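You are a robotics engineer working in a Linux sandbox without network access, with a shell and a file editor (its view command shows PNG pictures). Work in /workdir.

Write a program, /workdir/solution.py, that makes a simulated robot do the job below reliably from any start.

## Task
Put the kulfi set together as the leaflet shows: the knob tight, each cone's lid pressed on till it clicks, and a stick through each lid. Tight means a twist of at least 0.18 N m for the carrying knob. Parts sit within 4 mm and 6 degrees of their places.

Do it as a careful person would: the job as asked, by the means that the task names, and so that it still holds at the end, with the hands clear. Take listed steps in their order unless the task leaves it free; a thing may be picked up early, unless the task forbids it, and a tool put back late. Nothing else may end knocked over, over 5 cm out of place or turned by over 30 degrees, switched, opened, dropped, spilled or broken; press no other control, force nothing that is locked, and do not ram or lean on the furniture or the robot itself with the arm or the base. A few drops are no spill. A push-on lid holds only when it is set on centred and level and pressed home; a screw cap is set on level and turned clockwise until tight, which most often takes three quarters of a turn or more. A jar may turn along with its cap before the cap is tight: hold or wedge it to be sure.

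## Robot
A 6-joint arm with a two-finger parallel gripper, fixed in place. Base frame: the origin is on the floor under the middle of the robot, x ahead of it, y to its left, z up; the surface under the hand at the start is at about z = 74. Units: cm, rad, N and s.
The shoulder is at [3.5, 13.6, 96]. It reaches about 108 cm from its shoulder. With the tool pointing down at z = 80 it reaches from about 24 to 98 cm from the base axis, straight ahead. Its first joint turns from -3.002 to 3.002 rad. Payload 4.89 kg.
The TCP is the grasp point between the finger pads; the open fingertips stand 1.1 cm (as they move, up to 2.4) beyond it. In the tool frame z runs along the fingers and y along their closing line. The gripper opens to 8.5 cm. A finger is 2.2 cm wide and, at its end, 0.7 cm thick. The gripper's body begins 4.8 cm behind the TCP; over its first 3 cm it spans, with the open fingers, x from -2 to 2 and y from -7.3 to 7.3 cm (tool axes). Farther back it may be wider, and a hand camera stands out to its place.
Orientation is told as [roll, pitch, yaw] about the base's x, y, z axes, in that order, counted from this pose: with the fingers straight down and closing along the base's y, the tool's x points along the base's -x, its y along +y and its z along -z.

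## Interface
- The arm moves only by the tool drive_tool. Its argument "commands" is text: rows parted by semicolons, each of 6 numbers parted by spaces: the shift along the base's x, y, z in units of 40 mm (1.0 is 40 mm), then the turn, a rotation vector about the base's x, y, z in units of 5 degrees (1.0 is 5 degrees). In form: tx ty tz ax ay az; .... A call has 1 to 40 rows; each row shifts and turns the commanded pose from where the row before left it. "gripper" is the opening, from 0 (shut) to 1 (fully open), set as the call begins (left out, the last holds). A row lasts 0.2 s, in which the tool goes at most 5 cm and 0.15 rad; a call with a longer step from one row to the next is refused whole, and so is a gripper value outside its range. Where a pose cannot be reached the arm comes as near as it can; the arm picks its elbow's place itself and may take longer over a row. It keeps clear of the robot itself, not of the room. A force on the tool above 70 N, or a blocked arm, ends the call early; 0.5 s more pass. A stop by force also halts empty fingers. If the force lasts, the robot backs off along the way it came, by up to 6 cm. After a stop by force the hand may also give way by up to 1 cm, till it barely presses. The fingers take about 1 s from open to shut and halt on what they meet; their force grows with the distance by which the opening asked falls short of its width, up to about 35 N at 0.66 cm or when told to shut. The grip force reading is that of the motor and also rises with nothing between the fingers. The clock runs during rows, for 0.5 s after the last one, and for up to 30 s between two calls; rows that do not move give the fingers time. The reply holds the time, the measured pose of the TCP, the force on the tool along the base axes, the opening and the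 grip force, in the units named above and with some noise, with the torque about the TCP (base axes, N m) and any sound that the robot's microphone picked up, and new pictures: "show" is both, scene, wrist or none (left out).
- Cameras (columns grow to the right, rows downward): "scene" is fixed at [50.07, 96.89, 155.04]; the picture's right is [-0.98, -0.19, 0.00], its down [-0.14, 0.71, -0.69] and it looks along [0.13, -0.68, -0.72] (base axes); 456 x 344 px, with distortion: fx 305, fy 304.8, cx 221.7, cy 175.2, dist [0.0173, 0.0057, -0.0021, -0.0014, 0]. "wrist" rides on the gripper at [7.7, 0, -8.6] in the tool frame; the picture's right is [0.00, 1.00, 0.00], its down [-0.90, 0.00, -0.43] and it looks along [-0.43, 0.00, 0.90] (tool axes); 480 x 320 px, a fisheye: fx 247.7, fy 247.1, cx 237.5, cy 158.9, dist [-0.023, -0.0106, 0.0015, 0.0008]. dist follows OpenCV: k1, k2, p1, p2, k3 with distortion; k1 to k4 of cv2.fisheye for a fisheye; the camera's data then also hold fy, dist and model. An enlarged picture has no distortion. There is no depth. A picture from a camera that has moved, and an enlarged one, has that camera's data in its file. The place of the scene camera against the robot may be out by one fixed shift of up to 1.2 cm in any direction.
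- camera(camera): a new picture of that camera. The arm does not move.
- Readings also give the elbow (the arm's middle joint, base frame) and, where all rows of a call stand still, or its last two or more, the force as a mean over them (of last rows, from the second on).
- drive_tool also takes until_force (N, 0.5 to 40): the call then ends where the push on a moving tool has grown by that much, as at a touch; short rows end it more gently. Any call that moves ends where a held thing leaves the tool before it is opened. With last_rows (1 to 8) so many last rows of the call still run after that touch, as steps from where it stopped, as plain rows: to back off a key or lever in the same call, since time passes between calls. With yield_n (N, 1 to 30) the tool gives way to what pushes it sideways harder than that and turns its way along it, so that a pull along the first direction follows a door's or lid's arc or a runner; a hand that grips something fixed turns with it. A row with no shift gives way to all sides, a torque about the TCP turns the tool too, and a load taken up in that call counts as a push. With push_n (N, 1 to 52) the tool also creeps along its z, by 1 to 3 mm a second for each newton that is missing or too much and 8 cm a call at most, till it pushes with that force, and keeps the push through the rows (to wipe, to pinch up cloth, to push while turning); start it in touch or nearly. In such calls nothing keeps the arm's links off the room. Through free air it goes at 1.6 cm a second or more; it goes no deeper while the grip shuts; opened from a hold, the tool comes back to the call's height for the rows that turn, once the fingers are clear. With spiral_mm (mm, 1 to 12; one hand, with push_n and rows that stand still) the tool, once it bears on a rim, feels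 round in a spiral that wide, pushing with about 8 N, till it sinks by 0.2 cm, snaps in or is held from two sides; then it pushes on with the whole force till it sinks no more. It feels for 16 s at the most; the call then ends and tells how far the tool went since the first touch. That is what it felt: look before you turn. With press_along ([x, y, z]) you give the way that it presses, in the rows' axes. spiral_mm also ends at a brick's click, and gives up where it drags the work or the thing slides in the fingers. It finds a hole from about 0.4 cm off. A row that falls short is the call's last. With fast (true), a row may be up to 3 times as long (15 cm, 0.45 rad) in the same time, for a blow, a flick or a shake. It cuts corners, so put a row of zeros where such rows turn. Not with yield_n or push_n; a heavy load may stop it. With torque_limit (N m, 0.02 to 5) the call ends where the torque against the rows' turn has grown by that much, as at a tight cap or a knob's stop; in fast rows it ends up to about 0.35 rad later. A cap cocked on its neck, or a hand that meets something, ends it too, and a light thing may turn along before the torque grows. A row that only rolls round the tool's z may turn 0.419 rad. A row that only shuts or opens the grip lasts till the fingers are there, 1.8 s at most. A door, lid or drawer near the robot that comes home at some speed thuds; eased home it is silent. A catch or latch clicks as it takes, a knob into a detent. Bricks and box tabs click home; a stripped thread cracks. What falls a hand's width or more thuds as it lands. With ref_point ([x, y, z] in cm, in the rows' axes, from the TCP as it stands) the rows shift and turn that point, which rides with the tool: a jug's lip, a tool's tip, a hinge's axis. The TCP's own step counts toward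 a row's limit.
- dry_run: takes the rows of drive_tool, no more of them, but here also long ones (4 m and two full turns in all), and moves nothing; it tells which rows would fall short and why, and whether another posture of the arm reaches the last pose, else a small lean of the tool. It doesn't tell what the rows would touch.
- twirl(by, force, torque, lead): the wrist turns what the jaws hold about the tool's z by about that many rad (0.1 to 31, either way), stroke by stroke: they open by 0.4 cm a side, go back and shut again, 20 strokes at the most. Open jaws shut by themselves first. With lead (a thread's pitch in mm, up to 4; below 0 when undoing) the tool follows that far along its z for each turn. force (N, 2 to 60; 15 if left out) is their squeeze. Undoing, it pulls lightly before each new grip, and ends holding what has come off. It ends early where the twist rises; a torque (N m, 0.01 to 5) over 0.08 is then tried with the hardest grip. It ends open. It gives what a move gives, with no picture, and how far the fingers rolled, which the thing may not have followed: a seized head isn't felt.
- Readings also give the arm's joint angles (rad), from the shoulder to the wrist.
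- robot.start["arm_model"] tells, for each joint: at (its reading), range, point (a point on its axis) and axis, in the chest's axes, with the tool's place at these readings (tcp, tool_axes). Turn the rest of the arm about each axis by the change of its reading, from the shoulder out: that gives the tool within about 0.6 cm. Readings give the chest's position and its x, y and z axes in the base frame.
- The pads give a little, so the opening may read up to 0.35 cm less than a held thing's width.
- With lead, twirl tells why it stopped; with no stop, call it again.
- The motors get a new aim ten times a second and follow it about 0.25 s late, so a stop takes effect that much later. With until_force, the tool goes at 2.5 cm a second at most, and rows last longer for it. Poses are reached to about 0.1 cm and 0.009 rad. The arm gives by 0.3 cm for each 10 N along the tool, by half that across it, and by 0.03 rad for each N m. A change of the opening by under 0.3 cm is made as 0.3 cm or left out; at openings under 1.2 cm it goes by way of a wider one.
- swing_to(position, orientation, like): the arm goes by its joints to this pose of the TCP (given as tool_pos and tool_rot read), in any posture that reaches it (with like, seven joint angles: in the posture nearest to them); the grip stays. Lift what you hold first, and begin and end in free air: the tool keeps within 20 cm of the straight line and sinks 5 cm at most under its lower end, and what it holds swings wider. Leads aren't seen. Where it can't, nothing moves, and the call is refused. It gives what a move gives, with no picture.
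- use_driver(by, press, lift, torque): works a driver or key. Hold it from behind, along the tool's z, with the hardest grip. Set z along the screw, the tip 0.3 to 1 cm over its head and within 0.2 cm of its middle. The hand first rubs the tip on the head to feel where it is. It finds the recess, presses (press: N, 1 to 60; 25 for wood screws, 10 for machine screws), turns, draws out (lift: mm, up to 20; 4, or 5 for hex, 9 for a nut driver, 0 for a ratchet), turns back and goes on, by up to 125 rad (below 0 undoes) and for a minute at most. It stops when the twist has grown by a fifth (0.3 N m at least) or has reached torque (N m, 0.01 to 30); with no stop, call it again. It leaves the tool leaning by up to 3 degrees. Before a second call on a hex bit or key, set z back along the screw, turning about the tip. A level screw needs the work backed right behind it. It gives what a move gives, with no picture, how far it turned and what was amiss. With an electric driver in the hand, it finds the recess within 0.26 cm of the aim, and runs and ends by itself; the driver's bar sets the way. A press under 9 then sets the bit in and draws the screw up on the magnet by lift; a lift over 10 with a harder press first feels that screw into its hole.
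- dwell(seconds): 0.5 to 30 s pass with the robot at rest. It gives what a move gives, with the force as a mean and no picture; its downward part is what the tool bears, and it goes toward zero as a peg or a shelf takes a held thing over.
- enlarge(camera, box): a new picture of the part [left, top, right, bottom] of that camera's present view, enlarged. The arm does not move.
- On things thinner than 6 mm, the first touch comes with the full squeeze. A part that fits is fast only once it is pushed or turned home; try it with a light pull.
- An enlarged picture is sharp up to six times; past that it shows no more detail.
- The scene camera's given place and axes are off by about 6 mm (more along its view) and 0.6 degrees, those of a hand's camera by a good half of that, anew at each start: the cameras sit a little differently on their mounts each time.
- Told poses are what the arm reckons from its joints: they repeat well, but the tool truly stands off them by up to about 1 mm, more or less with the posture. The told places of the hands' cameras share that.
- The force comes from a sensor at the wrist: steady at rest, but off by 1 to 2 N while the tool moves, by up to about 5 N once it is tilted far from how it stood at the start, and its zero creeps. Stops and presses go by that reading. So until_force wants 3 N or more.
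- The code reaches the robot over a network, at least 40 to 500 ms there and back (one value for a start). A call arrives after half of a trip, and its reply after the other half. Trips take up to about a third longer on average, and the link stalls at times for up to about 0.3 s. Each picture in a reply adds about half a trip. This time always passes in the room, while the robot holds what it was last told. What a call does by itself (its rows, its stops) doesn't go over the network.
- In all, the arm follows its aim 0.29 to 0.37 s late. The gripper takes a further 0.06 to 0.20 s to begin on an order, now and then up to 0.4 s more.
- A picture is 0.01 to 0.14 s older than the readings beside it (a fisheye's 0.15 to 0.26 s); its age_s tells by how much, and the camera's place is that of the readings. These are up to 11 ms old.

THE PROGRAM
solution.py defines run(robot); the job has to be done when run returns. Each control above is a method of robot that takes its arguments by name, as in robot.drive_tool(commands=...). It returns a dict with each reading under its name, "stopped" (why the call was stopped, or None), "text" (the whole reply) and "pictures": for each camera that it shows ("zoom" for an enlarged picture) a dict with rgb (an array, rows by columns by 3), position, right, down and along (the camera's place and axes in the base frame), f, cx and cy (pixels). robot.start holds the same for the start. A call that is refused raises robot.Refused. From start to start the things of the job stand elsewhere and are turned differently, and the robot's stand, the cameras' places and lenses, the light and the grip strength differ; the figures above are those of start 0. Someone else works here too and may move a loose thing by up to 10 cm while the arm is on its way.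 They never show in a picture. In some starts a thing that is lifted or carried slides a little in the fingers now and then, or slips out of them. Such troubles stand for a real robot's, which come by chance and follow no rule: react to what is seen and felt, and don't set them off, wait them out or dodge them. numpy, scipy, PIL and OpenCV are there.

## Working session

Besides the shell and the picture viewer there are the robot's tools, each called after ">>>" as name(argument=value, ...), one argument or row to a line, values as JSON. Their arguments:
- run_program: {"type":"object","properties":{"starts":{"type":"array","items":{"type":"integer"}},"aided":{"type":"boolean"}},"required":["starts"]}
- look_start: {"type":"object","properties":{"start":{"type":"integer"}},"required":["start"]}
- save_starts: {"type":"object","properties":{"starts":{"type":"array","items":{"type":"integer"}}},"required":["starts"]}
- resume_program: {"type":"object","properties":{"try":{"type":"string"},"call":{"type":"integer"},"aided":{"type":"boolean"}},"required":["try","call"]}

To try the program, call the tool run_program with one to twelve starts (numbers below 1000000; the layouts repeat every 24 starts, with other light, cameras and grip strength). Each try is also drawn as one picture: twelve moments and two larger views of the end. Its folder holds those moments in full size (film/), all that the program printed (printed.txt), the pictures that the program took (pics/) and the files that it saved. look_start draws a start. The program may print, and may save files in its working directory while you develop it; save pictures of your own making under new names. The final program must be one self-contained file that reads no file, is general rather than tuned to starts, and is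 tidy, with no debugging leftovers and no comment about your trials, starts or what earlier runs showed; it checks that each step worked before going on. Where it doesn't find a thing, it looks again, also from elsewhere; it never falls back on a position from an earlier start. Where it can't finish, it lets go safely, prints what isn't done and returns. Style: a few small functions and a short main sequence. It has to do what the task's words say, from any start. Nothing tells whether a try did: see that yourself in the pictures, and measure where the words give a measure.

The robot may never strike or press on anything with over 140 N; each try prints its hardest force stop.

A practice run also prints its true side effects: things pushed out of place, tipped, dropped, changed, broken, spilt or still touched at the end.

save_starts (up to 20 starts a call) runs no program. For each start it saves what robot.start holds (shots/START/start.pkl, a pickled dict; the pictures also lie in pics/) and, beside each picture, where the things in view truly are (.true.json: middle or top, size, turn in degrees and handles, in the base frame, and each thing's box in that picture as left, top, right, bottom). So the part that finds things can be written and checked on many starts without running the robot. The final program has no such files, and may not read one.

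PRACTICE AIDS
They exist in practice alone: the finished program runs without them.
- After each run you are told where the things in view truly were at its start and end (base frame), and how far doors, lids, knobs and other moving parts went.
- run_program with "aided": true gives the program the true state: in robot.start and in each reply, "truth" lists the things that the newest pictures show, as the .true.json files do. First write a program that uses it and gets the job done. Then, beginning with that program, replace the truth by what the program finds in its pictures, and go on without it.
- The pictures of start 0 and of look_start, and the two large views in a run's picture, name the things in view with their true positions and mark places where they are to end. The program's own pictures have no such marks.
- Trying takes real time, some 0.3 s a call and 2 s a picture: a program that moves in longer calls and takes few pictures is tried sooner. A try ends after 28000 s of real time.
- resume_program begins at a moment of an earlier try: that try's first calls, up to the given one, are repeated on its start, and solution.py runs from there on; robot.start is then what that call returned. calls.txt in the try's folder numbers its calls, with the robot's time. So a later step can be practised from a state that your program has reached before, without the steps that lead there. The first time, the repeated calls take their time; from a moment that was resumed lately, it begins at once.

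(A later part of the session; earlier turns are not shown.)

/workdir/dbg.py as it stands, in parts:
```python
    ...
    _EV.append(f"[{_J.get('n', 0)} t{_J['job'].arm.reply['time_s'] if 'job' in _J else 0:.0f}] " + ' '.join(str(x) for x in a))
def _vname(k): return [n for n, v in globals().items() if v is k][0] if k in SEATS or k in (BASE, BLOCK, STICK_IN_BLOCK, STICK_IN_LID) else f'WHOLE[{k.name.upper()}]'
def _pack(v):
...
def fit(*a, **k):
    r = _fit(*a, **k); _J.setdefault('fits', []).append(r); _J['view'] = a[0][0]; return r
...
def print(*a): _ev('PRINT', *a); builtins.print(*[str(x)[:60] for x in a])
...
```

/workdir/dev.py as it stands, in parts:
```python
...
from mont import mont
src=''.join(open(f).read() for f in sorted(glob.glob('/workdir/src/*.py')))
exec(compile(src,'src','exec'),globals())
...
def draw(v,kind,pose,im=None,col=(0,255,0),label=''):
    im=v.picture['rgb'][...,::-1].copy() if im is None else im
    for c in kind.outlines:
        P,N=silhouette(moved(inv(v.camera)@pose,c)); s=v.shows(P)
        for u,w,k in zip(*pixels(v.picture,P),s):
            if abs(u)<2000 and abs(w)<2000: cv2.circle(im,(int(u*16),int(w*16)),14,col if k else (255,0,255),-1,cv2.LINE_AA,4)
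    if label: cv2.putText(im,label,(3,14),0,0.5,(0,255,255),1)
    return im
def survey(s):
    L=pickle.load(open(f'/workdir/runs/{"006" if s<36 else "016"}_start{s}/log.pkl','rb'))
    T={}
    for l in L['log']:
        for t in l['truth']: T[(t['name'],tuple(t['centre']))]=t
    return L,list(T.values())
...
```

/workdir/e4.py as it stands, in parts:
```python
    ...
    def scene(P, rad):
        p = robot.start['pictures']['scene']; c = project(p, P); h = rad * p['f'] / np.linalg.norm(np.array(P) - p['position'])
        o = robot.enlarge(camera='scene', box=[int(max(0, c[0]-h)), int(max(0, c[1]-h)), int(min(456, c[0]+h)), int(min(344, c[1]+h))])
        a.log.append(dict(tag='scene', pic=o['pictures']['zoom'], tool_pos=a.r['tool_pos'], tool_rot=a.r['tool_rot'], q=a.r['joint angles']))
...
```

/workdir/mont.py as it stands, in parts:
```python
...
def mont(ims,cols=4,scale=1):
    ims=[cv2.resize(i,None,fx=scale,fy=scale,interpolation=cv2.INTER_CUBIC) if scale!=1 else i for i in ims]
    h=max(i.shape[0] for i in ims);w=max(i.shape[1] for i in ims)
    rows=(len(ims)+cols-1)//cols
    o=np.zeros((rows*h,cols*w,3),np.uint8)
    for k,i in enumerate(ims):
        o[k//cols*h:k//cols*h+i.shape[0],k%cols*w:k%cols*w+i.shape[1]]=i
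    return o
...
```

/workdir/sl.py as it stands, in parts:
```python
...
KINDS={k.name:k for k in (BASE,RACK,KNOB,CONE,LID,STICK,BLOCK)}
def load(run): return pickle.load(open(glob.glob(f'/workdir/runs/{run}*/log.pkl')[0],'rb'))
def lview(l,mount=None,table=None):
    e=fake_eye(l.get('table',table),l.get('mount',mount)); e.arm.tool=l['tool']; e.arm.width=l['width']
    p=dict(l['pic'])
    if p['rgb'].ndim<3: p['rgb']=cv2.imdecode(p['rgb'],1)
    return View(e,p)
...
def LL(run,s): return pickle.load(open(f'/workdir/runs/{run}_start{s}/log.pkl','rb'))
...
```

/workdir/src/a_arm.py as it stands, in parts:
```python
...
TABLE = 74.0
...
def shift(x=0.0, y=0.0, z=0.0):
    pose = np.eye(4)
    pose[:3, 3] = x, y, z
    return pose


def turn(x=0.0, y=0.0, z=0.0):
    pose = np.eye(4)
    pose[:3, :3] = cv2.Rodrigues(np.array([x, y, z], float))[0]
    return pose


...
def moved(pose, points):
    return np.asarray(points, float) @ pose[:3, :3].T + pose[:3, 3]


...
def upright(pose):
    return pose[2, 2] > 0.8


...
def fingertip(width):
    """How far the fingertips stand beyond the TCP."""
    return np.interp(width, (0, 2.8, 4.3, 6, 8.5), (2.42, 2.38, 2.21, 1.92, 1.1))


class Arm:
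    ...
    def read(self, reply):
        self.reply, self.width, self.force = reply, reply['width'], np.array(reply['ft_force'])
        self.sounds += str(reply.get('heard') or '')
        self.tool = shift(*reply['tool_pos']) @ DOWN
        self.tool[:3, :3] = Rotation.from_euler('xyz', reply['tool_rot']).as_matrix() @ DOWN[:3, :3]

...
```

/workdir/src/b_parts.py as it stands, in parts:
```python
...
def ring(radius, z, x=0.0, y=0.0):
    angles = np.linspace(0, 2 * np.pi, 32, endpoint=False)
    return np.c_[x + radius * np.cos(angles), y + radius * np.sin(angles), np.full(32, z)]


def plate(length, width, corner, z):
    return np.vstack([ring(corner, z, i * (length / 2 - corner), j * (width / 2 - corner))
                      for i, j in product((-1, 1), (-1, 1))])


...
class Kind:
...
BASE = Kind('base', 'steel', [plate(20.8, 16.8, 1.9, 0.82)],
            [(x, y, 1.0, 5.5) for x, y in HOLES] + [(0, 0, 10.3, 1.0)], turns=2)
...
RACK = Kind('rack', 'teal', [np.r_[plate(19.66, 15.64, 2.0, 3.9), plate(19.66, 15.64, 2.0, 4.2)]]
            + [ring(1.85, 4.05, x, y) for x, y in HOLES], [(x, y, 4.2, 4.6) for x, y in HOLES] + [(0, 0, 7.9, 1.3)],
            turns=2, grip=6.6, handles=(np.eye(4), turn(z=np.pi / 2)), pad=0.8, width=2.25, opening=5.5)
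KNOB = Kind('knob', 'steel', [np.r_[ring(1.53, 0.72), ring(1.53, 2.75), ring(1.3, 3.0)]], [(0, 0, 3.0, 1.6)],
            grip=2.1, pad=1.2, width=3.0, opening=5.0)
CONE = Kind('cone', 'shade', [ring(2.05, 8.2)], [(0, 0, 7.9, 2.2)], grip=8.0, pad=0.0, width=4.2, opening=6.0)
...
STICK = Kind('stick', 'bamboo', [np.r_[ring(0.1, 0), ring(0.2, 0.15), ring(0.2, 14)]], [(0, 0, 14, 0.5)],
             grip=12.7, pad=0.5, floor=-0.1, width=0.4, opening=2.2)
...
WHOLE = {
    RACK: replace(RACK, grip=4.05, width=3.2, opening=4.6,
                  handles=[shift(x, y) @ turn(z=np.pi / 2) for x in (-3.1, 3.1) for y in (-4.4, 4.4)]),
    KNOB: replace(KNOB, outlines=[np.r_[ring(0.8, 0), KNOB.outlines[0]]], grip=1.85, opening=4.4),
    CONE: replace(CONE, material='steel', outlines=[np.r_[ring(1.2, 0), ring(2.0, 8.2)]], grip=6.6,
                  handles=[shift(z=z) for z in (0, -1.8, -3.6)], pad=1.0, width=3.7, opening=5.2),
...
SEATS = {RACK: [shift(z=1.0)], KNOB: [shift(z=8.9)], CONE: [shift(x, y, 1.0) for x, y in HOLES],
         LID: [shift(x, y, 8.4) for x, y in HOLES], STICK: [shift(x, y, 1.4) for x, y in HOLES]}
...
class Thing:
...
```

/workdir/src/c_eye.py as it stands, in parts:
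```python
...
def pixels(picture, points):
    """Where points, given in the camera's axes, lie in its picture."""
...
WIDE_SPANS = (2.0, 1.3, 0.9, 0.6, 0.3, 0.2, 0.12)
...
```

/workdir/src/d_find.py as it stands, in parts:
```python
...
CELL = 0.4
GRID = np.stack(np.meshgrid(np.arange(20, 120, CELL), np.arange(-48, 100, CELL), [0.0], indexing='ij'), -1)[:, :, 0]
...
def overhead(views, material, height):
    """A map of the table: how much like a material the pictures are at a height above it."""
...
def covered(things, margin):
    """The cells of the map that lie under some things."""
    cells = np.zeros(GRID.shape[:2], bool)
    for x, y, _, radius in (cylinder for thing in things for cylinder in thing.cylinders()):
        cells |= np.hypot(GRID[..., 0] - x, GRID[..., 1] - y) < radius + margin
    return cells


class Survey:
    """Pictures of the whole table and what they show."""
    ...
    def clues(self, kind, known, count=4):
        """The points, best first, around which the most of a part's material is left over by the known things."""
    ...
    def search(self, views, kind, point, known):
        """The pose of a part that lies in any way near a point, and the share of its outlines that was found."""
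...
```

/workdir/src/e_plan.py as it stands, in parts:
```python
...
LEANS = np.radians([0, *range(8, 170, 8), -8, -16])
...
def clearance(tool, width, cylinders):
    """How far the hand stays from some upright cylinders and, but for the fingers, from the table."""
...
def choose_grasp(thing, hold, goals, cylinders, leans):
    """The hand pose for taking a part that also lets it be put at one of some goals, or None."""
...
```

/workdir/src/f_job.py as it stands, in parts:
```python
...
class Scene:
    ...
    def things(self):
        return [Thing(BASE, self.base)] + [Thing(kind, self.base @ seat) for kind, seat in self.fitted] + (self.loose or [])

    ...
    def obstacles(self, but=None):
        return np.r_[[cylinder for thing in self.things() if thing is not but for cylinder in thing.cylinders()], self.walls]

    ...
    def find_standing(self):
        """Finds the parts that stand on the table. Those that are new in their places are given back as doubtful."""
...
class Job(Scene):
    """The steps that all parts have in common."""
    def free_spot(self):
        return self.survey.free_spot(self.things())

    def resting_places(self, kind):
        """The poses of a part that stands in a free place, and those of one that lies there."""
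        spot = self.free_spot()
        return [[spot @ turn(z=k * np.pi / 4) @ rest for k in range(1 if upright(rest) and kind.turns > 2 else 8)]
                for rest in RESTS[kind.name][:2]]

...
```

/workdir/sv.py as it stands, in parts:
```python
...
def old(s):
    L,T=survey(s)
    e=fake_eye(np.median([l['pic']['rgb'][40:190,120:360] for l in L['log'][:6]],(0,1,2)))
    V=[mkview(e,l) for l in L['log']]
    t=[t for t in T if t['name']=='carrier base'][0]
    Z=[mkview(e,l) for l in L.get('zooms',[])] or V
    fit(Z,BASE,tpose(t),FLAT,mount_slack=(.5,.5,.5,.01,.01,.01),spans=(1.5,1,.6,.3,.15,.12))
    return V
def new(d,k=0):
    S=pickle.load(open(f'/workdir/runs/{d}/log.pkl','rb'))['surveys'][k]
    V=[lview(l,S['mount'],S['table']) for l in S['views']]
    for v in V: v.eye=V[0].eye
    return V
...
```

View /workdir/v/a.png

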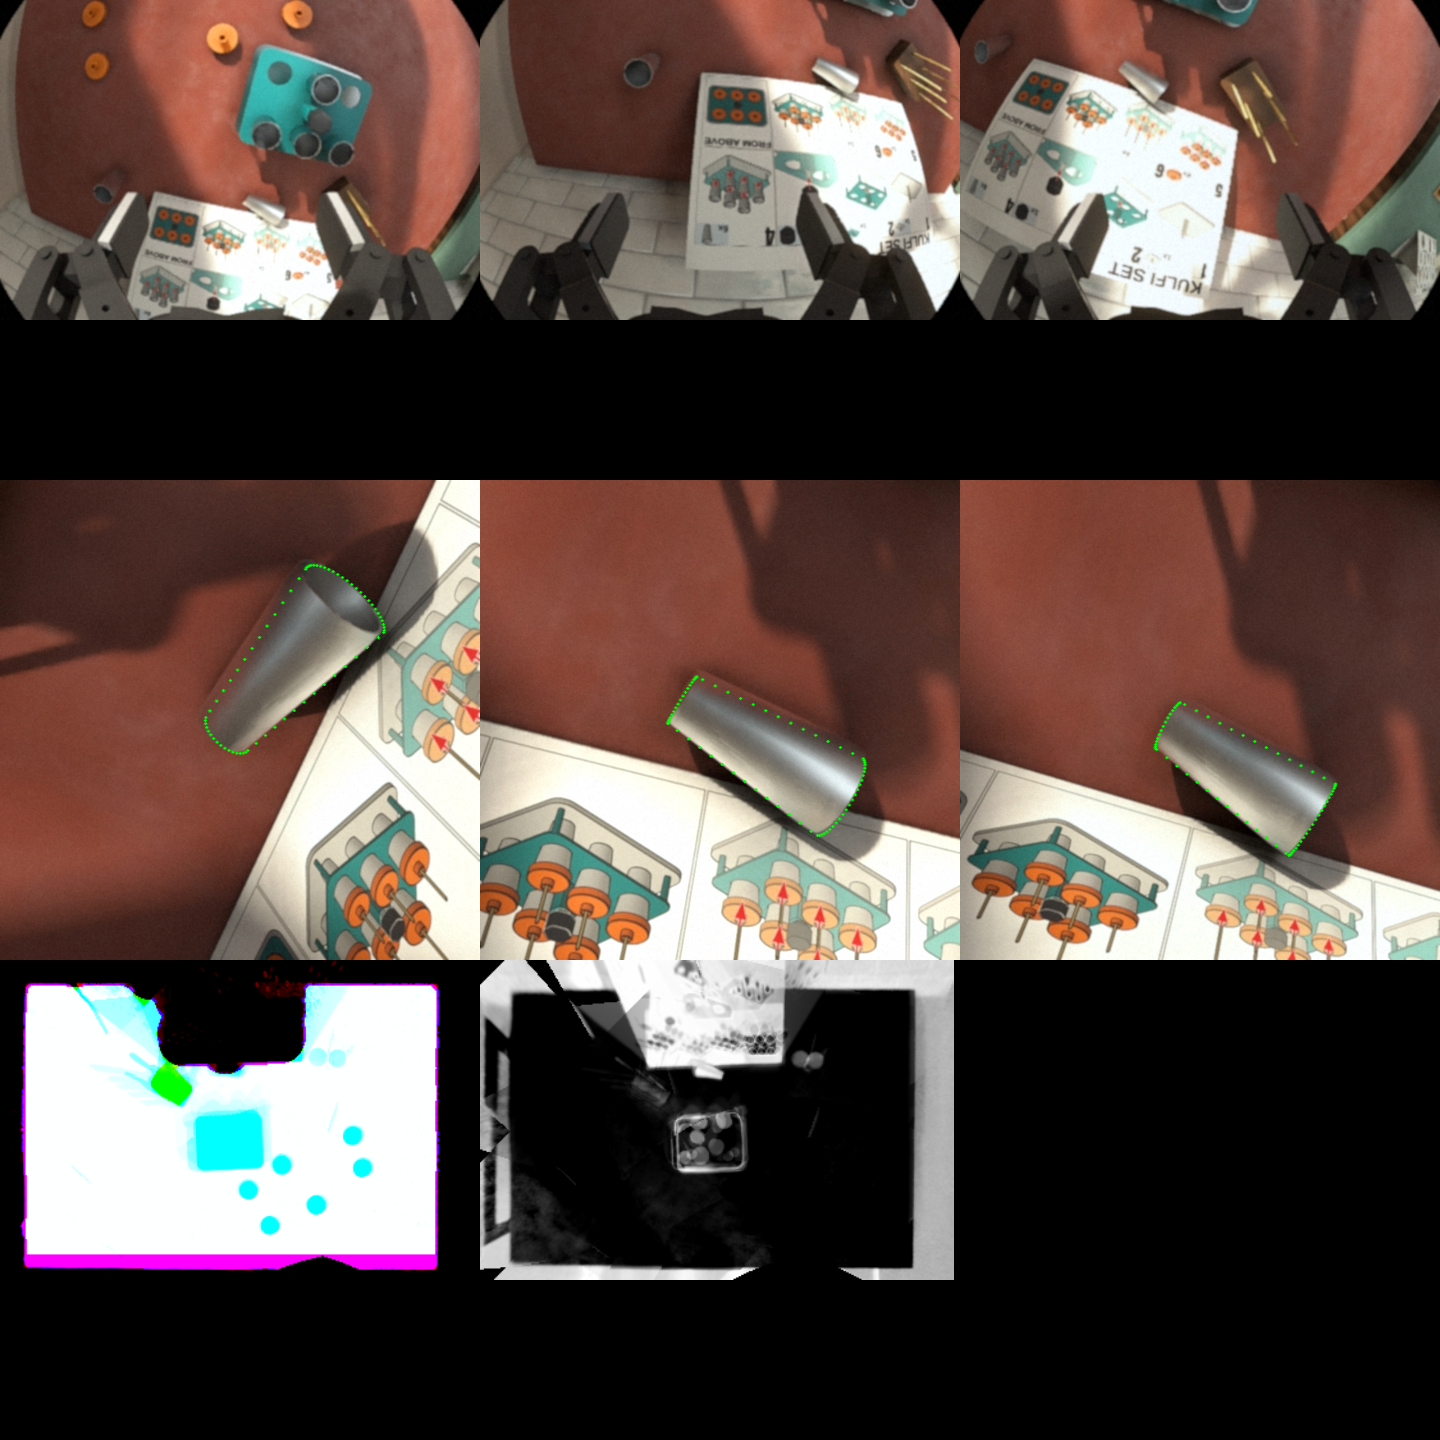

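```bash
cd /workdir; python3 - <<'E'
from sv import *
import json
names=set()
for f in glob.glob('shots/*/pics/*.true.json'):
    for t in (lambda j: j if isinstance(j,list) else j.get('things',j))(json.load(open(f))): names.add(t['name'] if isinstance(t,dict) else t)
print(names)
ims=[]
for s in range(24,48):
    V=old(s); st=(overhead(V,'table',0)*255).astype(np.uint8)[::-1,::-1]
    im=cv2.imread(glob.glob(f'shots/{s%24}/pics/*scene.png')[0]) if glob.glob(f'shots/{s%24}/pics/*scene.png') else np.dstack([st]*3)
    im=cv2.resize(im,(300,226)); cv2.putText(im,str(s%24),(3,14),0,0.5,(0,255,255),1); ims.append(im)
cv2.imwrite('v/a.png',np.vstack([np.hstack(ims[i:i+6]) for i in range(0,24,6)]))
E
ls shots | head -40 | tr '\n' ' '
```

```text
{'kulfi cone', 'carrier base', 'carrying knob', 'cone rack', 'bamboo stick', 'cone lid'}
0 1 10 11 12 13 14 15 16 17 18 19 2 20 21 22 23 3 4 5 6 7 8 9 
```

View /workdir/v/a.png

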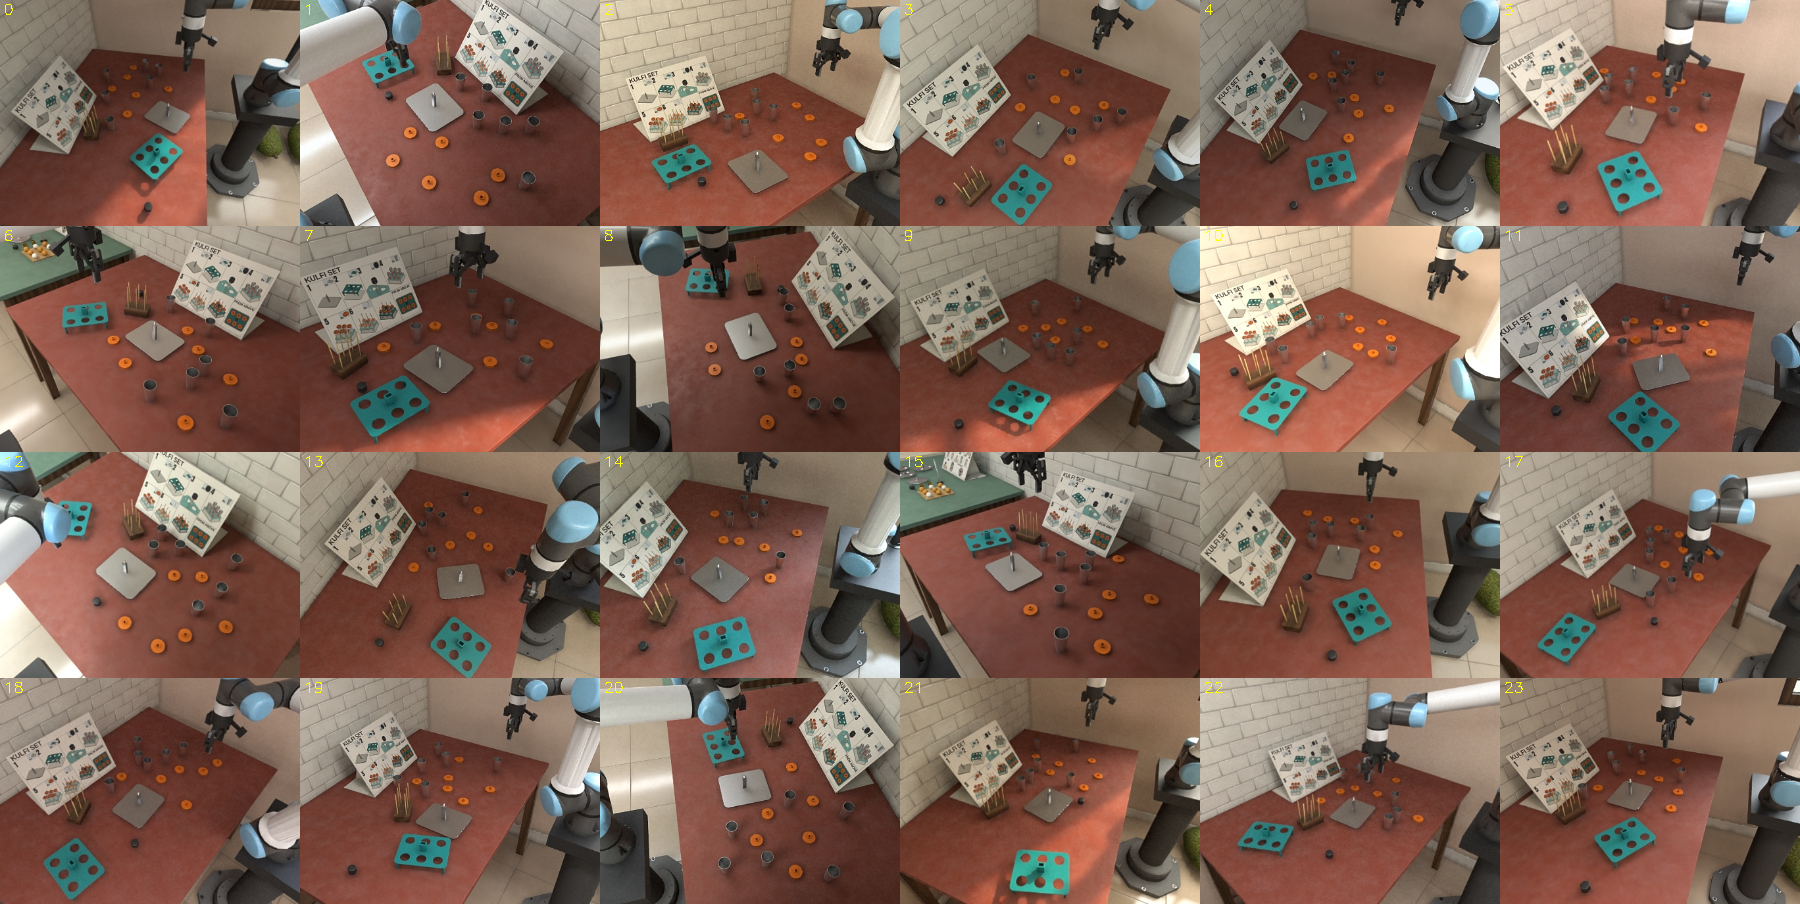

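```bash
cd /workdir; cat > t10.py <<'E'
from sv import *
from scipy.optimize import least_squares
V=new('026_start73',0)
def board(w,h,lean): return np.array([(0,-w/2,0),(0,w/2,0),(h*np.cos(lean),w/2,h*np.sin(lean)),(h*np.cos(lean),-w/2,h*np.sin(lean))])
obs=[(7,0,(220,73)),(7,1,(413,97)),(7,3,(206,268)),(8,0,(72,59)),(8,1,(277,130)),(8,2,(272,303)),(4,0,(157,192))]
def res(p):
    P=moved(shift(p[0],p[1],TABLE)@turn(z=p[2]),board(*p[3:]))
    return np.ravel([np.array(pixels(V[i].picture,moved(inv(V[i].camera),P[k])))-uv for i,k,uv in obs])
r=least_squares(res,[88,25,0,36,27,1.0]); print(r.x,np.degrees(r.x[5]),r.fun.round(1))
E
python3 t10.py
```

```text
[87.656 26.369  0.052 41.243 30.993  1.305] 74.78193507199578 [ 2.5  1.1  5.7  2.3 -2.2 -0.5  3.1  1.1 -1.4 -3.7 -0.8  0.5 -0.7  0.4]
```

```bash
cd /workdir; cat > sub.py <<'E'
def sub(f,a,b):
    f='/workdir/src/'+{'a':'a_arm','b':'b_parts','c':'c_eye','d':'d_find','e':'e_plan','f':'f_job'}[f]+'.py' if len(f)==1 else f
    s=open(f).read(); assert s.count(a)==1,(f,a,s.count(a)); open(f,'w').write(s.replace(a,b))
E
cat > t10.py <<'E'
from sv import *
def board(w,h,lean): return np.array([(0,-w/2,0),(0,w/2,0),(h*np.cos(lean),w/2,h*np.sin(lean)),(h*np.cos(lean),-w/2,h*np.sin(lean))])
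def guess(S):
    notch = ndimage.binary_opening(S.extent & ~S.top, np.ones((5, 75)))
    cells = GRID[notch]; front = cells[cells[:, 0] < cells[:, 0].min() + 3]
    return shift(front[:,0].min(), front[:,1].mean(), TABLE)
SS=[Survey(new(f'023_start{s}')) for s in range(65,77)]
G=[guess(S) for S in SS]
def q(w,h,lean,show=False):
    K=Kind('l','steel',[board(w,h,np.radians(lean))],[]); r=[fit(S.views,K,g,(2,2,0,0,0,0.1),spans=(4,3,*WIDE_SPANS)) for S,g in zip(SS,G)]
    if show:
        for (p,s),g in zip(r,G): print(xyw(g),xyw(p),round(s,2))
    return np.mean([s for _,s in r]).round(3)
q(41.3,31,75,True)
for a in [(41,31,75),(42,31,75),(42.5,31,75),(42,30,75),(42,31,73),(42,31,77),(42,31,71)]: print(a,q(*a))
E
time python3 t10.py
```

```text
[99.6   22.255 74.     0.   ] [99.172 21.415 74.     1.718] 0.73
[90.   28.12 74.    0.  ] [89.65  28.208 74.    -1.371] 0.74
[100.4     5.407  74.      0.   ] [99.276  3.126 74.     5.55 ] 0.74
[96.4   28.291 74.     0.   ] [95.555 26.618 74.     3.667] 0.73
[94. 34. 74.  0.] [93.499 32.963 74.    -0.523] 0.71
[97.2   19.511 74.     0.   ] [97.029 19.387 74.    -0.329] 0.71
[100.     17.737  74.      0.   ] [99.686 18.582 74.    -0.972] 0.73
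[98.  31.4 74.   0. ] [97.218 29.625 74.     2.628] 0.74
[88.    28.505 74.     0.   ] [87.585 26.192 74.     1.655] 0.66
[91.6   38.369 74.     0.   ] [90.908 35.94  74.     3.189] 0.67
[92.4   25.427 74.     0.   ] [91.935 25.457 74.    -0.715] 0.75
[95.2   27.679 74.     0.   ] [94.349 27.178 74.    -2.396] 0.77
(41, 31, 75) 0.723
(42, 31, 75) 0.733
(42.5, 31, 75) 0.723
(42, 30, 75) 0.731
(42, 31, 73) 0.743
(42, 31, 77) 0.722
(42, 31, 71) 0.759
real	0m10.917s
user	0m10.156s
sys	0m0.940s
```

```bash
cd /workdir; sed -i '/^q(41.3/,$d' t10.py; cat >> t10.py <<'E'
for lean in (66,68,70,72):
    print(lean,[q(w,h,lean) for w in (41.5,42,42.5) for h in (30,31.5,33)])
K=Kind('l','steel',[board(42,31.5,np.radians(70))],[]); S=SS[8]; p,_=fit(S.views,K,G[8],(2,2,0,0,0,0.1),spans=(4,3,*WIDE_SPANS))
cv2.imwrite('v/a.png',mont([draw(S.views[i],K,p) for i in (5,6,7,8,9,3)],3,1)[:800])
E
time python3 t10.py
```

```text
66 [np.float64(0.774), np.float64(0.778), np.float64(0.776), np.float64(0.818), np.float64(0.822), np.float64(0.821), np.float64(0.795), np.float64(0.793), np.float64(0.797)]
68 [np.float64(0.762), np.float64(0.768), np.float64(0.769), np.float64(0.786), np.float64(0.793), np.float64(0.791), np.float64(0.767), np.float64(0.769), np.float64(0.771)]
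70 [np.float64(0.752), np.float64(0.757), np.float64(0.758), np.float64(0.766), np.float64(0.767), np.float64(0.769), np.float64(0.754), np.float64(0.752), np.float64(0.754)]
72 [np.float64(0.737), np.float64(0.743), np.float64(0.748), np.float64(0.748), np.float64(0.751), np.float64(0.753), np.float64(0.738), np.float64(0.739), np.float64(0.742)]
real	0m41.252s
user	0m40.002s
sys	0m0.909s
```

View /workdir/v/a.png

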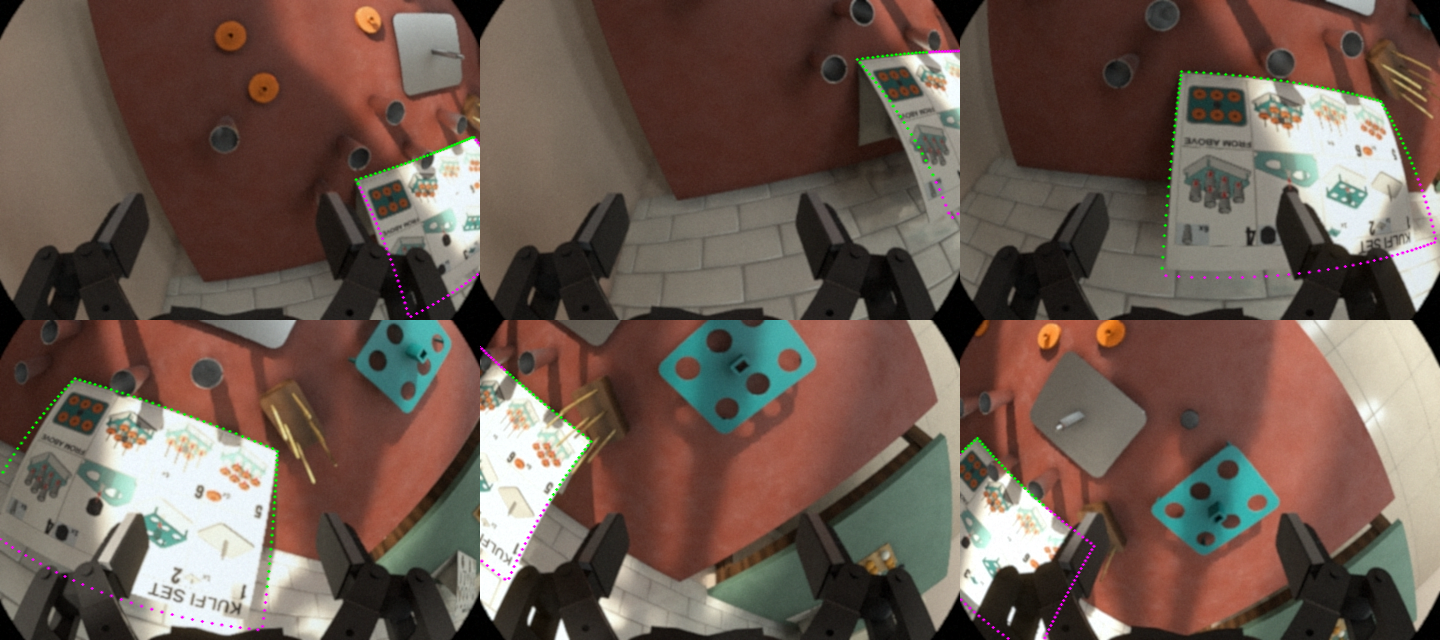

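```bash
cd /workdir; sed -i '/^for lean in/,$d' t10.py; cat >> t10.py <<'E'
for lean in (58,60,62,64,65):
    print(lean,[float(q(w,h,lean)) for w in (42,) for h in (30,32,34)])
E
time python3 t10.py
```

```text
58 [0.772, 0.779, 0.781]
60 [0.838, 0.84, 0.84]
62 [0.891, 0.895, 0.895]
64 [0.854, 0.857, 0.856]
65 [0.836, 0.837, 0.838]
real	0m17.678s
user	0m17.095s
sys	0m0.758s
```

```bash
cd /workdir; python3 - <<'E'
from sub import sub
sub('b',"""BLOCK = Kind(""","""LEAFLET = Kind('leaflet', 'steel', [np.array([(x, y, 1.88 * x) for x in (0, 15.8) for y in (-21, 21)])],
               [(x + 2, y, 1.88 * end, 2.0) for x, end in ((0, 1), (1, 2), (2, 4), (4, 7), (7, 11), (11, 16))
                for y in np.linspace(-19.5, 19.5, 27)], turns=1)
BLOCK = Kind(""")
sub('b',"""WHOLE = {
""","""WHOLE = {
    LEAFLET: replace(LEAFLET, outlines=[np.r_[LEAFLET.outlines[0], plate(16, 42, 0.1, 0) + (8, 0, 0)]]),
""")
sub('b',"""outlines=[np.r_[ring(1.2, 0), ring(2.0, 8.2)]], grip=6.6,
                  handles=[shift(z=z) for z in (0, -1.8, -3.6)], pad=1.0, width=3.7, opening=5.2),""",
"""outlines=[np.r_[ring(1.25, 0), ring(2.05, 8.2)]], grip=6.0,
                  handles=[shift(z=z) for z in (0, -1.8, -3.6)], pad=1.0, width=3.7, opening=5.0),""")
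sub('c',"""            if kind.material == material:""","""            if kind.material == material or thing.kind is LEAFLET:""")
sub('c','''        """A copy in which those of some things, given from the lowest up, that are of a material look like the table."""''',
'''        """A copy in which the leaflet, and those of some things that are of a material, look like the table.

        The things are given from the lowest up.
        """''')
sub('d',"""        far_off = np.pad(ndimage.distance_transform_edt(~self.top)[1:-1, 1:-1] * CELL > 7, 1, constant_values=True)
        self.smooth_top = ndimage.distance_transform_edt(~far_off) * CELL > 7.8  # with the things along its border

    def walls(self, things):
        \"\"\"Cylinders that stand for the leaflet and the walls: whatever ends the table top is taken to rise steeply.\"\"\"
        off = ~(self.top | covered(things, 2.0)) & (GRID[..., 0] > 45)
        near = (off & (ndimage.distance_transform_edt(off) * CELL < 16))[::6, ::6]
        tops = TABLE + 2.0 * CELL * np.cumsum(off, 0)
        return np.c_[GRID[::6, ::6][near, :2], tops[::6, ::6][near], np.ones(near.sum())]
""","""
    def walls(self):
        \"\"\"Cylinders for the walls that may rise behind and beside the table.\"\"\"
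        ring_ = ndimage.binary_dilation(self.extent, iterations=8) & ~ndimage.binary_dilation(self.extent, iterations=7)
        cells = GRID[ring_ & (GRID[..., 0] > 45)][::5]
        return np.c_[cells[:, :2], np.tile((TABLE + 60, 2.0), (len(cells), 1))]

    def find_leaflet(self):
        \"\"\"The leaflet, which hides a wide piece of the table's far side.\"\"\"
        cells = GRID[ndimage.binary_opening(self.extent & ~self.top, np.ones((5, 75)))]
        if not len(cells):
            return []
        front = cells[cells[:, 0] < cells[:, 0].min() + 3]
        guess = shift(front[:, 0].min(), front[:, 1].mean(), TABLE)
        return [Thing(LEAFLET, fit(self.views, LEAFLET, guess, (2, 2, 0, 0, 0, 0.1), spans=(4, 3, *WIDE_SPANS))[0])]
""".replace('ring_','border'))
sub('d',"ndimage.map_coordinates(self.smooth_top, cells, order=0)","ndimage.map_coordinates(self.inner, cells, order=0)")
sub('d',"hull, 1) > 0\n","hull, 1) > 0\n        self.inner = ndimage.binary_erosion(self.extent, iterations=3)\n")
sub('e',"""        lowest = moved(tool, [(x, 0, fingertip(hold.width)) for x in (-1.1, 1.1)])[:, 2].min()
        if upright(thing.pose) or abs(tool[2, 1]) < 0.14:""","""        lowest = moved(tool, [(x, y * hold.width, fingertip(hold.width)) for x in (-1.1, 1.1) for y in (-0.6, 0.6)])[:, 2].min()
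        if upright(thing.pose) or abs(tool[2, 1]) < 0.14 + 0.04 * hold.width:""")
sub('f',"""        self.walls = np.zeros((0, 4))
""","""        self.leaflet, self.walls = [], np.zeros((0, 4))
""")
sub('f',"""        return [Thing(BASE, self.base)] + [Thing(kind, self.base @ seat) for kind, seat in self.fitted] + (self.loose or [])""",
"""        fitted = [Thing(kind, self.base @ seat) for kind, seat in self.fitted]
        return [*self.leaflet, Thing(BASE, self.base), *fitted, *(self.loose or [])]""")
sub('f',"""        self.survey = Survey(views)
""","""        self.survey = Survey(views)
        self.leaflet, self.walls = self.survey.find_leaflet(), self.survey.walls()
""")
sub('f',"""            self.walls = self.survey.walls(self.things() + doubtful)
""","")
sub('d','''    def free_spot(self, things):
        """A bare place within easy reach that has room all round and lies near the first of some things."""''','''    def free_spot(self, things, near):
        """A bare place within easy reach that has room all round and lies near a pose."""''')
sub('d',"things[0].pose[:3, 3]","near[:3, 3]")
sub('f',"self.survey.free_spot(self.things())","self.survey.free_spot(self.things(), self.base)")
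E
cat > t9.py <<'E'
from sv import *
def mkjob(run,s,k):
    L=LL(run,s); V=new(f'{run}_start{s}',k); d=L['surveys'][k]
    j=Job.__new__(Job); j.survey=Survey(V); j.eye=V[0].eye; j.base=d['base']; j.hold=None
    j.fitted=[(KINDS[n],[x for x in SEATS[KINDS[n]] if np.allclose(x,p)][0]) for n,p in d.get('fitted',[])]
    j.leaflet,j.walls=j.survey.find_leaflet(),j.survey.walls(); j.loose=None; j.find_standing(); return j,L
def ang(tool): return round(float(np.degrees(np.arccos(-tool[2,2].clip(-1,1)))))
if __name__=='__main__':
    for k in range(5):
        j,L=mkjob('026',73,k); print([p.round(1) for p in j.survey.clues(WHOLE[CONE],j.things())],len(j.walls))
    h=L['hunts'][19]; V=[lview(l) for l in h['views']]
    for v in V: v.eye=V[0].eye
    pose,q=j.survey.search(V,WHOLE[CONE],h['point'],j.things()); print(pose,q)
    t=Thing(CONE,pose); t0=time.time()
    for goals in j.resting_places(CONE):
        tool=choose_grasp(t,WHOLE[CONE],goals,j.obstacles(),LEANS); print(None if tool is None else (ang(tool),clearance(tool,5,j.obstacles()),inv(tool)@pose),time.time()-t0)
    j,L=mkjob('025',74,0); print([p.round(1) for p in j.survey.clues(WHOLE[STICK],j.things())])
    j,L=mkjob('027',75,0); print([p.round(1) for p in j.survey.clues(WHOLE[KNOB],j.things())])
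    j,L=mkjob('028',64,0); print([p.round(1) for p in j.survey.clues(WHOLE[RACK],j.things())])
E
python3 t9.py
```

```text
[array([85.2, 28.8, 74.3]), array([105.6,  70.8,  74.3]), array([56. , 34.8, 82. ]), array([76.4, 43.6, 76. ])] 134
[array([84.8, 28.4, 74.3]), array([106. ,  71.2,  74.3]), array([76.4, 43.6, 76. ]), array([56.4, 35.2, 82. ])] 134
[array([85.2, 28.8, 74.3]), array([106. ,  70.8,  74.3]), array([56. , 34.8, 82. ]), array([101.6,  65.2,  76. ])] 134
[array([85.2, 28.8, 74.3]), array([105.6,  70.8,  74.3]), array([76.4, 43.6, 76. ]), array([56. , 35.2, 82. ])] 134
[array([84.8, 28.4, 74.3]), array([106. ,  70.8,  74.3]), array([56.4, 35.2, 82. ]), array([101.6,  65.2,  76. ])] 134
[[ 0.025 -0.966  0.256 83.669]
 [ 0.094  0.257  0.962 24.143]
 [-0.995  0.     0.098 75.2  ]
 [ 0.     0.     0.     1.   ]] 0.5899280575539568
None 0.2787165641784668
(25, np.float64(0.2585526406883125), array([[ 0.234, -0.063, -0.97 ,  2.579],
       [ 0.259,  0.966, -0.   ,  0.197],
       [ 0.937, -0.251,  0.242,  1.115],
       [ 0.   ,  0.   ,  0.   ,  1.   ]])) 0.46834540367126465
[array([82.8, 48. , 74.3]), array([34.8, 61.2, 74.3]), array([72.8, 48.8, 84. ]), array([50.8, 35.2, 82. ])]
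[array([66.4, 16.8, 84. ]), array([73.2, 56. , 78. ]), array([73.2, 51.2, 74.3]), array([73.6,  9.2, 80. ])]
[array([62.4, 23.2, 80. ]), array([70. , 33.6, 74.3]), array([61.2, 10.4, 82. ]), array([73.6, 16.8, 74.3])]
```

```bash
cd /workdir; sed -i "s/if k in SEATS or k in (BASE, BLOCK, STICK_IN_BLOCK, STICK_IN_LID)/if k in SEATS or k in (BASE, BLOCK, LEAFLET, STICK_IN_BLOCK, STICK_IN_LID)/" dbg.py; python3 mk.py 023_start73:152:_STOP_AFTER=8
```

```text
(no output)
```

>>> resume_program(
  try="023_start73",
  call=152,
)

```text
start 73: the program ran to its end; ended at 2128 s after 652 calls; force stops 0; side effects: none; picture: runs/029_start73/film.png
truly, at the start (base frame, cm): carrier base middle [62.7, 28.2, 79.1], turned -88.0 degrees; cone rack middle [56.8, 57.6, 77.9], turned -3.0 degrees; kulfi cone middle [71.5, 10.7, 78.1], turned -5.0 degrees; bamboo stick middle [79.5, 50.5, 81.5], turned -119.0 degrees; kulfi cone middle [78.3, 3.1, 78.1], turned -171.0 degrees; bamboo stick middle [77.5, 47.0, 81.5], turned -119.0 degrees; kulfi cone middle [86.7, -2.9, 78.1], turned 33.0 degrees; bamboo stick middle [75.6, 43.5, 81.5], turned -119.0 degrees; kulfi cone middle [77.4, 30.4, 78.1], turned 27.0 degrees; bamboo stick middle [83.0, 49.0, 81.5], turned -119.0 degrees; kulfi cone middle [83.0, 19.5, 78.1], turned -100.0 degrees; bamboo stick middle [80.8, 45.2, 81.5], turned -119.0 degrees; kulfi cone middle [69.6, -17.8, 78.1], turned -33.0 degrees; bamboo stick middle [79.1, 42.0, 81.5], turned -119.0 degrees; carrying knob middle [49.3, 43.2, 75.5], turned -167.0 degrees; cone lid middle [54.9, -13.2, 75.0], turned 99.0 degrees
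truly, at the end (base frame, cm): carrier base middle [62.7, 28.2, 79.1], turned -88.0 degrees; cone rack middle [62.7, 28.3, 78.9], turned 92.0 degrees; kulfi cone middle [58.3, 28.2, 79.1], turned 9.0 degrees; bamboo stick middle [79.5, 50.5, 81.5], turned -119.0 degrees; kulfi cone middle [67.4, 22.2, 79.1], turned 142.0 degrees; bamboo stick middle [77.5, 47.0, 81.5], turned -119.0 degrees; kulfi cone middle [58.5, 22.0, 79.1], turned 107.0 degrees; bamboo stick middle [75.6, 43.5, 81.5], turned -119.0 degrees; kulfi cone middle [66.8, 34.7, 79.1], turned 74.0 degrees; bamboo stick middle [83.0, 49.0, 81.5], turned -119.0 degrees; kulfi cone middle [84.5, 28.2, 75.8], turned -134.0 degrees; bamboo stick middle [80.8, 45.2, 81.5], turned -119.0 degrees; kulfi cone middle [67.1, 28.6, 79.1], turned 12.0 degrees; bamboo stick middle [79.1, 42.0, 81.5], turned -119.0 degrees; carrying knob middle [62.7, 28.2, 84.4], turned 162.0 degrees; cone lid middle [54.9, -13.2, 75.0], turned 99.0 degrees
cone: it has moved
cone: none is in sight and in reach
cone: it has moved
cone: none is in sight and in reach
cone: it has moved
cone: it has moved
cone: it has moved
cone: it has moved
cone: it has moved
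Not done: a cone could not be fitted.
```

```bash
cd /workdir; python3 ev.py 029 73 0 999 | cut -c1-150
```

```text
[193 t583] HUNT 0 cone 85.2,28.8,74.3 q=0.64 83.6,24.1,75.2 axis 0.27,0.96,0.10
[201 t604] HUNT 1 cone 105.6,70.8,74.3 q=0.00 103.7,68.3,74.0 axis 0.00,0.00,1.00
[209 t626] HUNT 2 cone 55.6,34.8,82.0 q=0.08 53.1,33.4,74.0 axis 0.00,0.00,1.00
[217 t646] HUNT 3 cone 101.2,65.2,76.0 q=0.00 97.3,64.4,74.0 axis 0.00,0.00,1.00
[217 t646] SURVEY l(43,1) l(48,22) l(56,12) l(37,15) l(65,-10) l(55,-13) b(80,46) s(83,49) s(79,50) s(76,44) s(80,42) s(78,47) s(81,45) c(87,-3) c*(84
[217 t646] pick WHOLE[CONE] 83.6,24.1,75.2 tilt 25 spin 1.2 room 0.3
[221 t658] #0 measure cone q=0.40 83.84,24.33,75.20 d -0.24,0.32,-0.00 -1,-1,-4
[224 t664] #1 measure cone q=0.35 83.60,23.48,75.20 d 0.83,-0.07,-0.28 0,0,1
[224 t664] PRINT cone: it has moved
[265 t764] HUNT 4 cone 85.2,28.8,74.3 q=0.28 91.5,28.7,75.2 axis -0.95,0.31,0.10
[273 t785] HUNT 5 cone 105.6,70.8,74.3 q=0.00 102.7,68.3,74.0 axis 0.00,0.00,1.00
[281 t808] HUNT 6 cone 56.0,34.8,82.0 q=0.20 55.3,30.1,75.2 axis 0.04,0.99,0.10
[289 t830] HUNT 7 cone 76.4,43.6,76.0 q=0.15 78.7,50.2,75.2 axis -0.28,-0.95,0.10
[289 t830] SURVEY l(43,1) l(48,22) l(37,15) l(56,12) l(55,-13) l(65,-10) b(80,46) s(83,49) s(80,42) s(79,50) s(76,43) s(81,45) s(78,46) c(87,-3)
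[289 t830] pick CONE 86.6,-3.1,74.0 tilt 0 spin -0.0 room 4.9
[293 t841] #2 measure cone q=1.00 86.66,-2.97,74.00 d -0.03,0.13,-0.00 0,0,-0
[296 t847] #3 measure cone q=1.00 86.64,-2.99,74.00 d 0.02,-0.02,0.00 0,-0,-0
[298 t852] width 4.16
[300 t858] #4 inspect cone q=0.98 58.45,21.82,84.44 d 0.06,-0.02,-0.00 -0,-0,-1
[301 t858] #5 sight rack q=0.37 62.75,28.12,75.00 d -0.03,-0.10,0.00 0,0,0
[304 t862] touch 58.63,21.95,83.00 0,0,1 4.16
[304 t867] lowered cone -0.04 off 0.01,0.05
[307 t872] #6 confirm cone q=1.00 58.47,21.84,75.00 d -0.02,0.12,-0.00 0,-0,-0
[307 t872] FITTED 7
[307 t872] PRINT cone: none is in sight and in reach
[347 t969] HUNT 8 cone 85.2,28.8,74.3 q=0.63 83.6,24.1,75.2 axis 0.26,0.96,0.10
[355 t989] HUNT 9 cone 105.6,70.4,74.3 q=0.00 103.1,67.9,74.0 axis 0.00,0.00,1.00
[363 t1012] HUNT 10 cone 56.0,34.8,82.0 q=0.12 54.8,37.6,75.2 axis -0.12,-0.99,0.10
[371 t1034] HUNT 11 cone 76.4,43.6,76.0 q=0.15 78.7,50.2,75.2 axis -0.28,-0.95,0.10
[371 t1034] SURVEY l(43,1) l(48,22) l(37,15) l(65,-10) l(55,-13) l(56,12) b(80,46) s(76,44) s(83,49) s(80,42) s(81,45) s(78,47) s(79,50) c*(84,24)
[371 t1034] pick WHOLE[CONE] 83.6,24.1,75.2 tilt 25 spin 1.2 room 0.3
[375 t1045] #7 measure cone q=0.40 83.82,24.32,75.20 d -0.23,0.28,-0.00 -1,-1,-4
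[378 t1051] #8 measure cone q=0.40 83.62,23.52,75.20 d 0.78,-0.08,-0.26 0,0,1
[378 t1051] PRINT cone: it has moved
[419 t1151] HUNT 12 cone 85.2,28.8,74.3 q=0.27 91.5,28.9,75.2 axis -0.97,0.24,0.10
[427 t1172] HUNT 13 cone 105.6,70.8,74.3 q=0.00 103.5,69.7,74.0 axis 0.00,0.00,1.00
[435 t1194] HUNT 14 cone 56.0,35.2,82.0 q=0.22 62.4,31.4,75.2 axis -0.99,-0.04,0.10
[443 t1216] HUNT 15 cone 76.4,43.6,76.0 q=0.13 76.6,45.9,74.0 axis 0.00,0.00,1.00
[443 t1216] SURVEY l(43,1) l(48,22) l(37,15) l(65,-10) l(56,12) l(55,-13) b(80,46) s(83,48) s(76,44) s(81,45) s(80,42) s(78,47) s(79,51)
[443 t1216] PRINT cone: none is in sight and in reach
[484 t1318] HUNT 16 cone 84.8,28.8,74.3 q=0.63 83.6,24.1,75.2 axis 0.27,0.96,0.10
[492 t1339] HUNT 17 cone 105.6,70.4,74.3 q=0.00 102.6,67.2,74.0 axis 0.00,0.00,1.00
[500 t1361] HUNT 18 cone 56.0,34.8,82.0 q=0.07 49.4,42.6,75.2 axis 0.69,-0.72,0.10
[508 t1383] HUNT 19 cone 76.4,43.6,76.0 q=0.14 77.0,45.2,74.0 axis 0.00,0.00,1.00
[508 t1383] SURVEY l(43,1) l(48,22) l(56,12) l(37,15) l(65,-10) l(55,-13) b(80,46) s(80,42) s(83,48) s(75,44) s(79,51) s(78,47) s(81,45) c*(84,24)
[508 t1383] pick WHOLE[CONE] 83.6,24.1,75.2 tilt 25 spin 1.2 room 0.3
[512 t1394] #9 measure cone q=0.39 83.84,24.36,75.20 d -0.26,0.30,0.00 -1,-1,-4
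[515 t1400] #10 measure cone q=0.36 83.63,23.42,75.20 d 0.91,-0.10,-0.30 0,0,1
[515 t1400] PRINT cone: it has moved
[556 t1500] HUNT 20 cone 85.2,28.8,74.3 q=0.64 83.6,24.1,75.2 axis 0.27,0.96,0.10
[564 t1521] HUNT 21 cone 106.0,70.8,74.3 q=0.00 102.4,68.2,74.0 axis 0.00,0.00,1.00
[572 t1543] HUNT 22 cone 56.4,35.2,82.0 q=0.06 53.9,34.2,74.0 axis 0.00,0.00,1.00
[580 t1565] HUNT 23 cone 76.4,43.6,76.0 q=0.15 75.7,42.3,75.2 axis 0.42,0.90,0.10
[580 t1565] SURVEY l(43,1) l(48,22) l(37,15) l(56,12) l(65,-10) l(55,-13) b(80,46) s(80,42) s(83,49) s(76,44) s(78,47) s(79,50) s(81,45) c*(84,24)
[580 t1565] pick WHOLE[CONE] 83.6,24.1,75.2 tilt 25 spin 1.2 room 0.3
[584 t1576] #11 measure cone q=0.39 83.85,24.36,75.20 d -0.26,0.30,0.01 -1,-1,-4
[587 t1582] #12 measure cone q=0.33 83.64,23.62,75.20 d 0.73,-0.07,-0.24 0,0,1
[587 t1582] PRINT cone: it has moved
[628 t1682] HUNT 24 cone 84.8,28.8,74.3 q=0.60 83.6,24.1,75.2 axis 0.27,0.96,0.10
[636 t1703] HUNT 25 cone 105.6,70.4,74.3 q=0.00 102.3,66.5,74.0 axis 0.00,0.00,1.00
[644 t1723] HUNT 26 cone 101.2,64.8,76.0 q=0.00 97.2,65.1,74.0 axis 0.00,0.00,1.00
[652 t1745] HUNT 27 cone 56.0,34.8,82.0 q=0.13 55.9,37.4,75.2 axis -0.39,-0.92,0.10
[652 t1745] SURVEY l(43,1) l(48,22) l(37,15) l(56,12) l(65,-10) l(55,-13) b(80,46) s(83,49) s(76,43) s(80,42) s(79,50) s(81,45) s(78,47) c*(84,24)
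[652 t1745] pick WHOLE[CONE] 83.6,24.1,75.2 tilt 25 spin 1.2 room 0.3
[656 t1756] #13 measure cone q=0.40 83.81,24.35,75.20 d -0.24,0.22,0.02 -1,-1,-3
[659 t1762] #14 measure cone q=0.39 83.65,23.65,75.20 d 0.68,-0.02,-0.24 0,0,0
[659 t1762] PRINT cone: it has moved
[700 t1862] HUNT 28 cone 85.2,28.8,74.3 q=0.64 83.6,24.1,75.2 axis 0.26,0.96,0.10
[708 t1883] HUNT 29 cone 106.0,70.8,74.3 q=0.00 102.4,67.7,74.0 axis 0.00,0.00,1.00
[716 t1903] HUNT 30 cone 100.4,66.4,76.0 q=0.00 96.8,64.5,74.0 axis 0.00,0.00,1.00
[724 t1925] HUNT 31 cone 56.0,35.2,82.0 q=0.24 55.3,30.3,75.2 axis 0.07,0.99,0.10
[724 t1925] SURVEY l(43,1) l(48,22) l(37,15) l(65,-10) l(55,-13) l(56,12) b(79,46) s(79,50) s(76,44) s(83,48) s(80,42) s(81,45) s(78,46) c*(84,24)
[724 t1925] pick WHOLE[CONE] 83.6,24.1,75.2 tilt 25 spin 1.2 room 0.3
[728 t1937] #15 measure cone q=0.40 83.84,24.35,75.20 d -0.27,0.28,0.02 -1,-1,-4
[731 t1942] #16 measure cone q=0.37 83.69,23.69,75.20 d 0.64,-0.06,-0.22 0,0,1
[731 t1942] PRINT cone: it has moved
[772 t2043] HUNT 32 cone 85.2,28.8,74.3 q=0.64 83.6,24.1,75.2 axis 0.27,0.96,0.10
[780 t2063] HUNT 33 cone 105.6,70.4,74.3 q=0.00 103.7,68.1,74.0 axis 0.00,0.00,1.00
[788 t2085] HUNT 34 cone 56.4,35.2,82.0 q=0.18 54.7,30.6,75.2 axis 0.20,0.98,0.10
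[796 t2107] HUNT 35 cone 76.4,43.6,76.0 q=0.14 77.0,45.1,74.0 axis 0.00,0.00,1.00
[796 t2107] SURVEY l(43,1) l(37,15) l(48,22) l(56,12) l(65,-10) l(55,-13) b(80,46) s(80,42) s(79,50) s(83,49) s(76,44) s(78,47) s(81,45) c*(84,24)
[796 t2107] pick WHOLE[CONE] 83.6,24.1,75.2 tilt 25 spin 1.2 room 0.3
[800 t2119] #17 measure cone q=0.46 83.87,24.48,75.20 d -0.37,0.04,0.12 -1,-0,-2
[803 t2124] #18 measure cone q=0.33 83.72,23.71,75.20 d 0.72,0.15,-0.30 -1,-1,-2
[803 t2124] PRINT cone: it has moved
[803 t2124] PRINT Not done: a cone could not be fitted.
[804 t2128] real 1199
```

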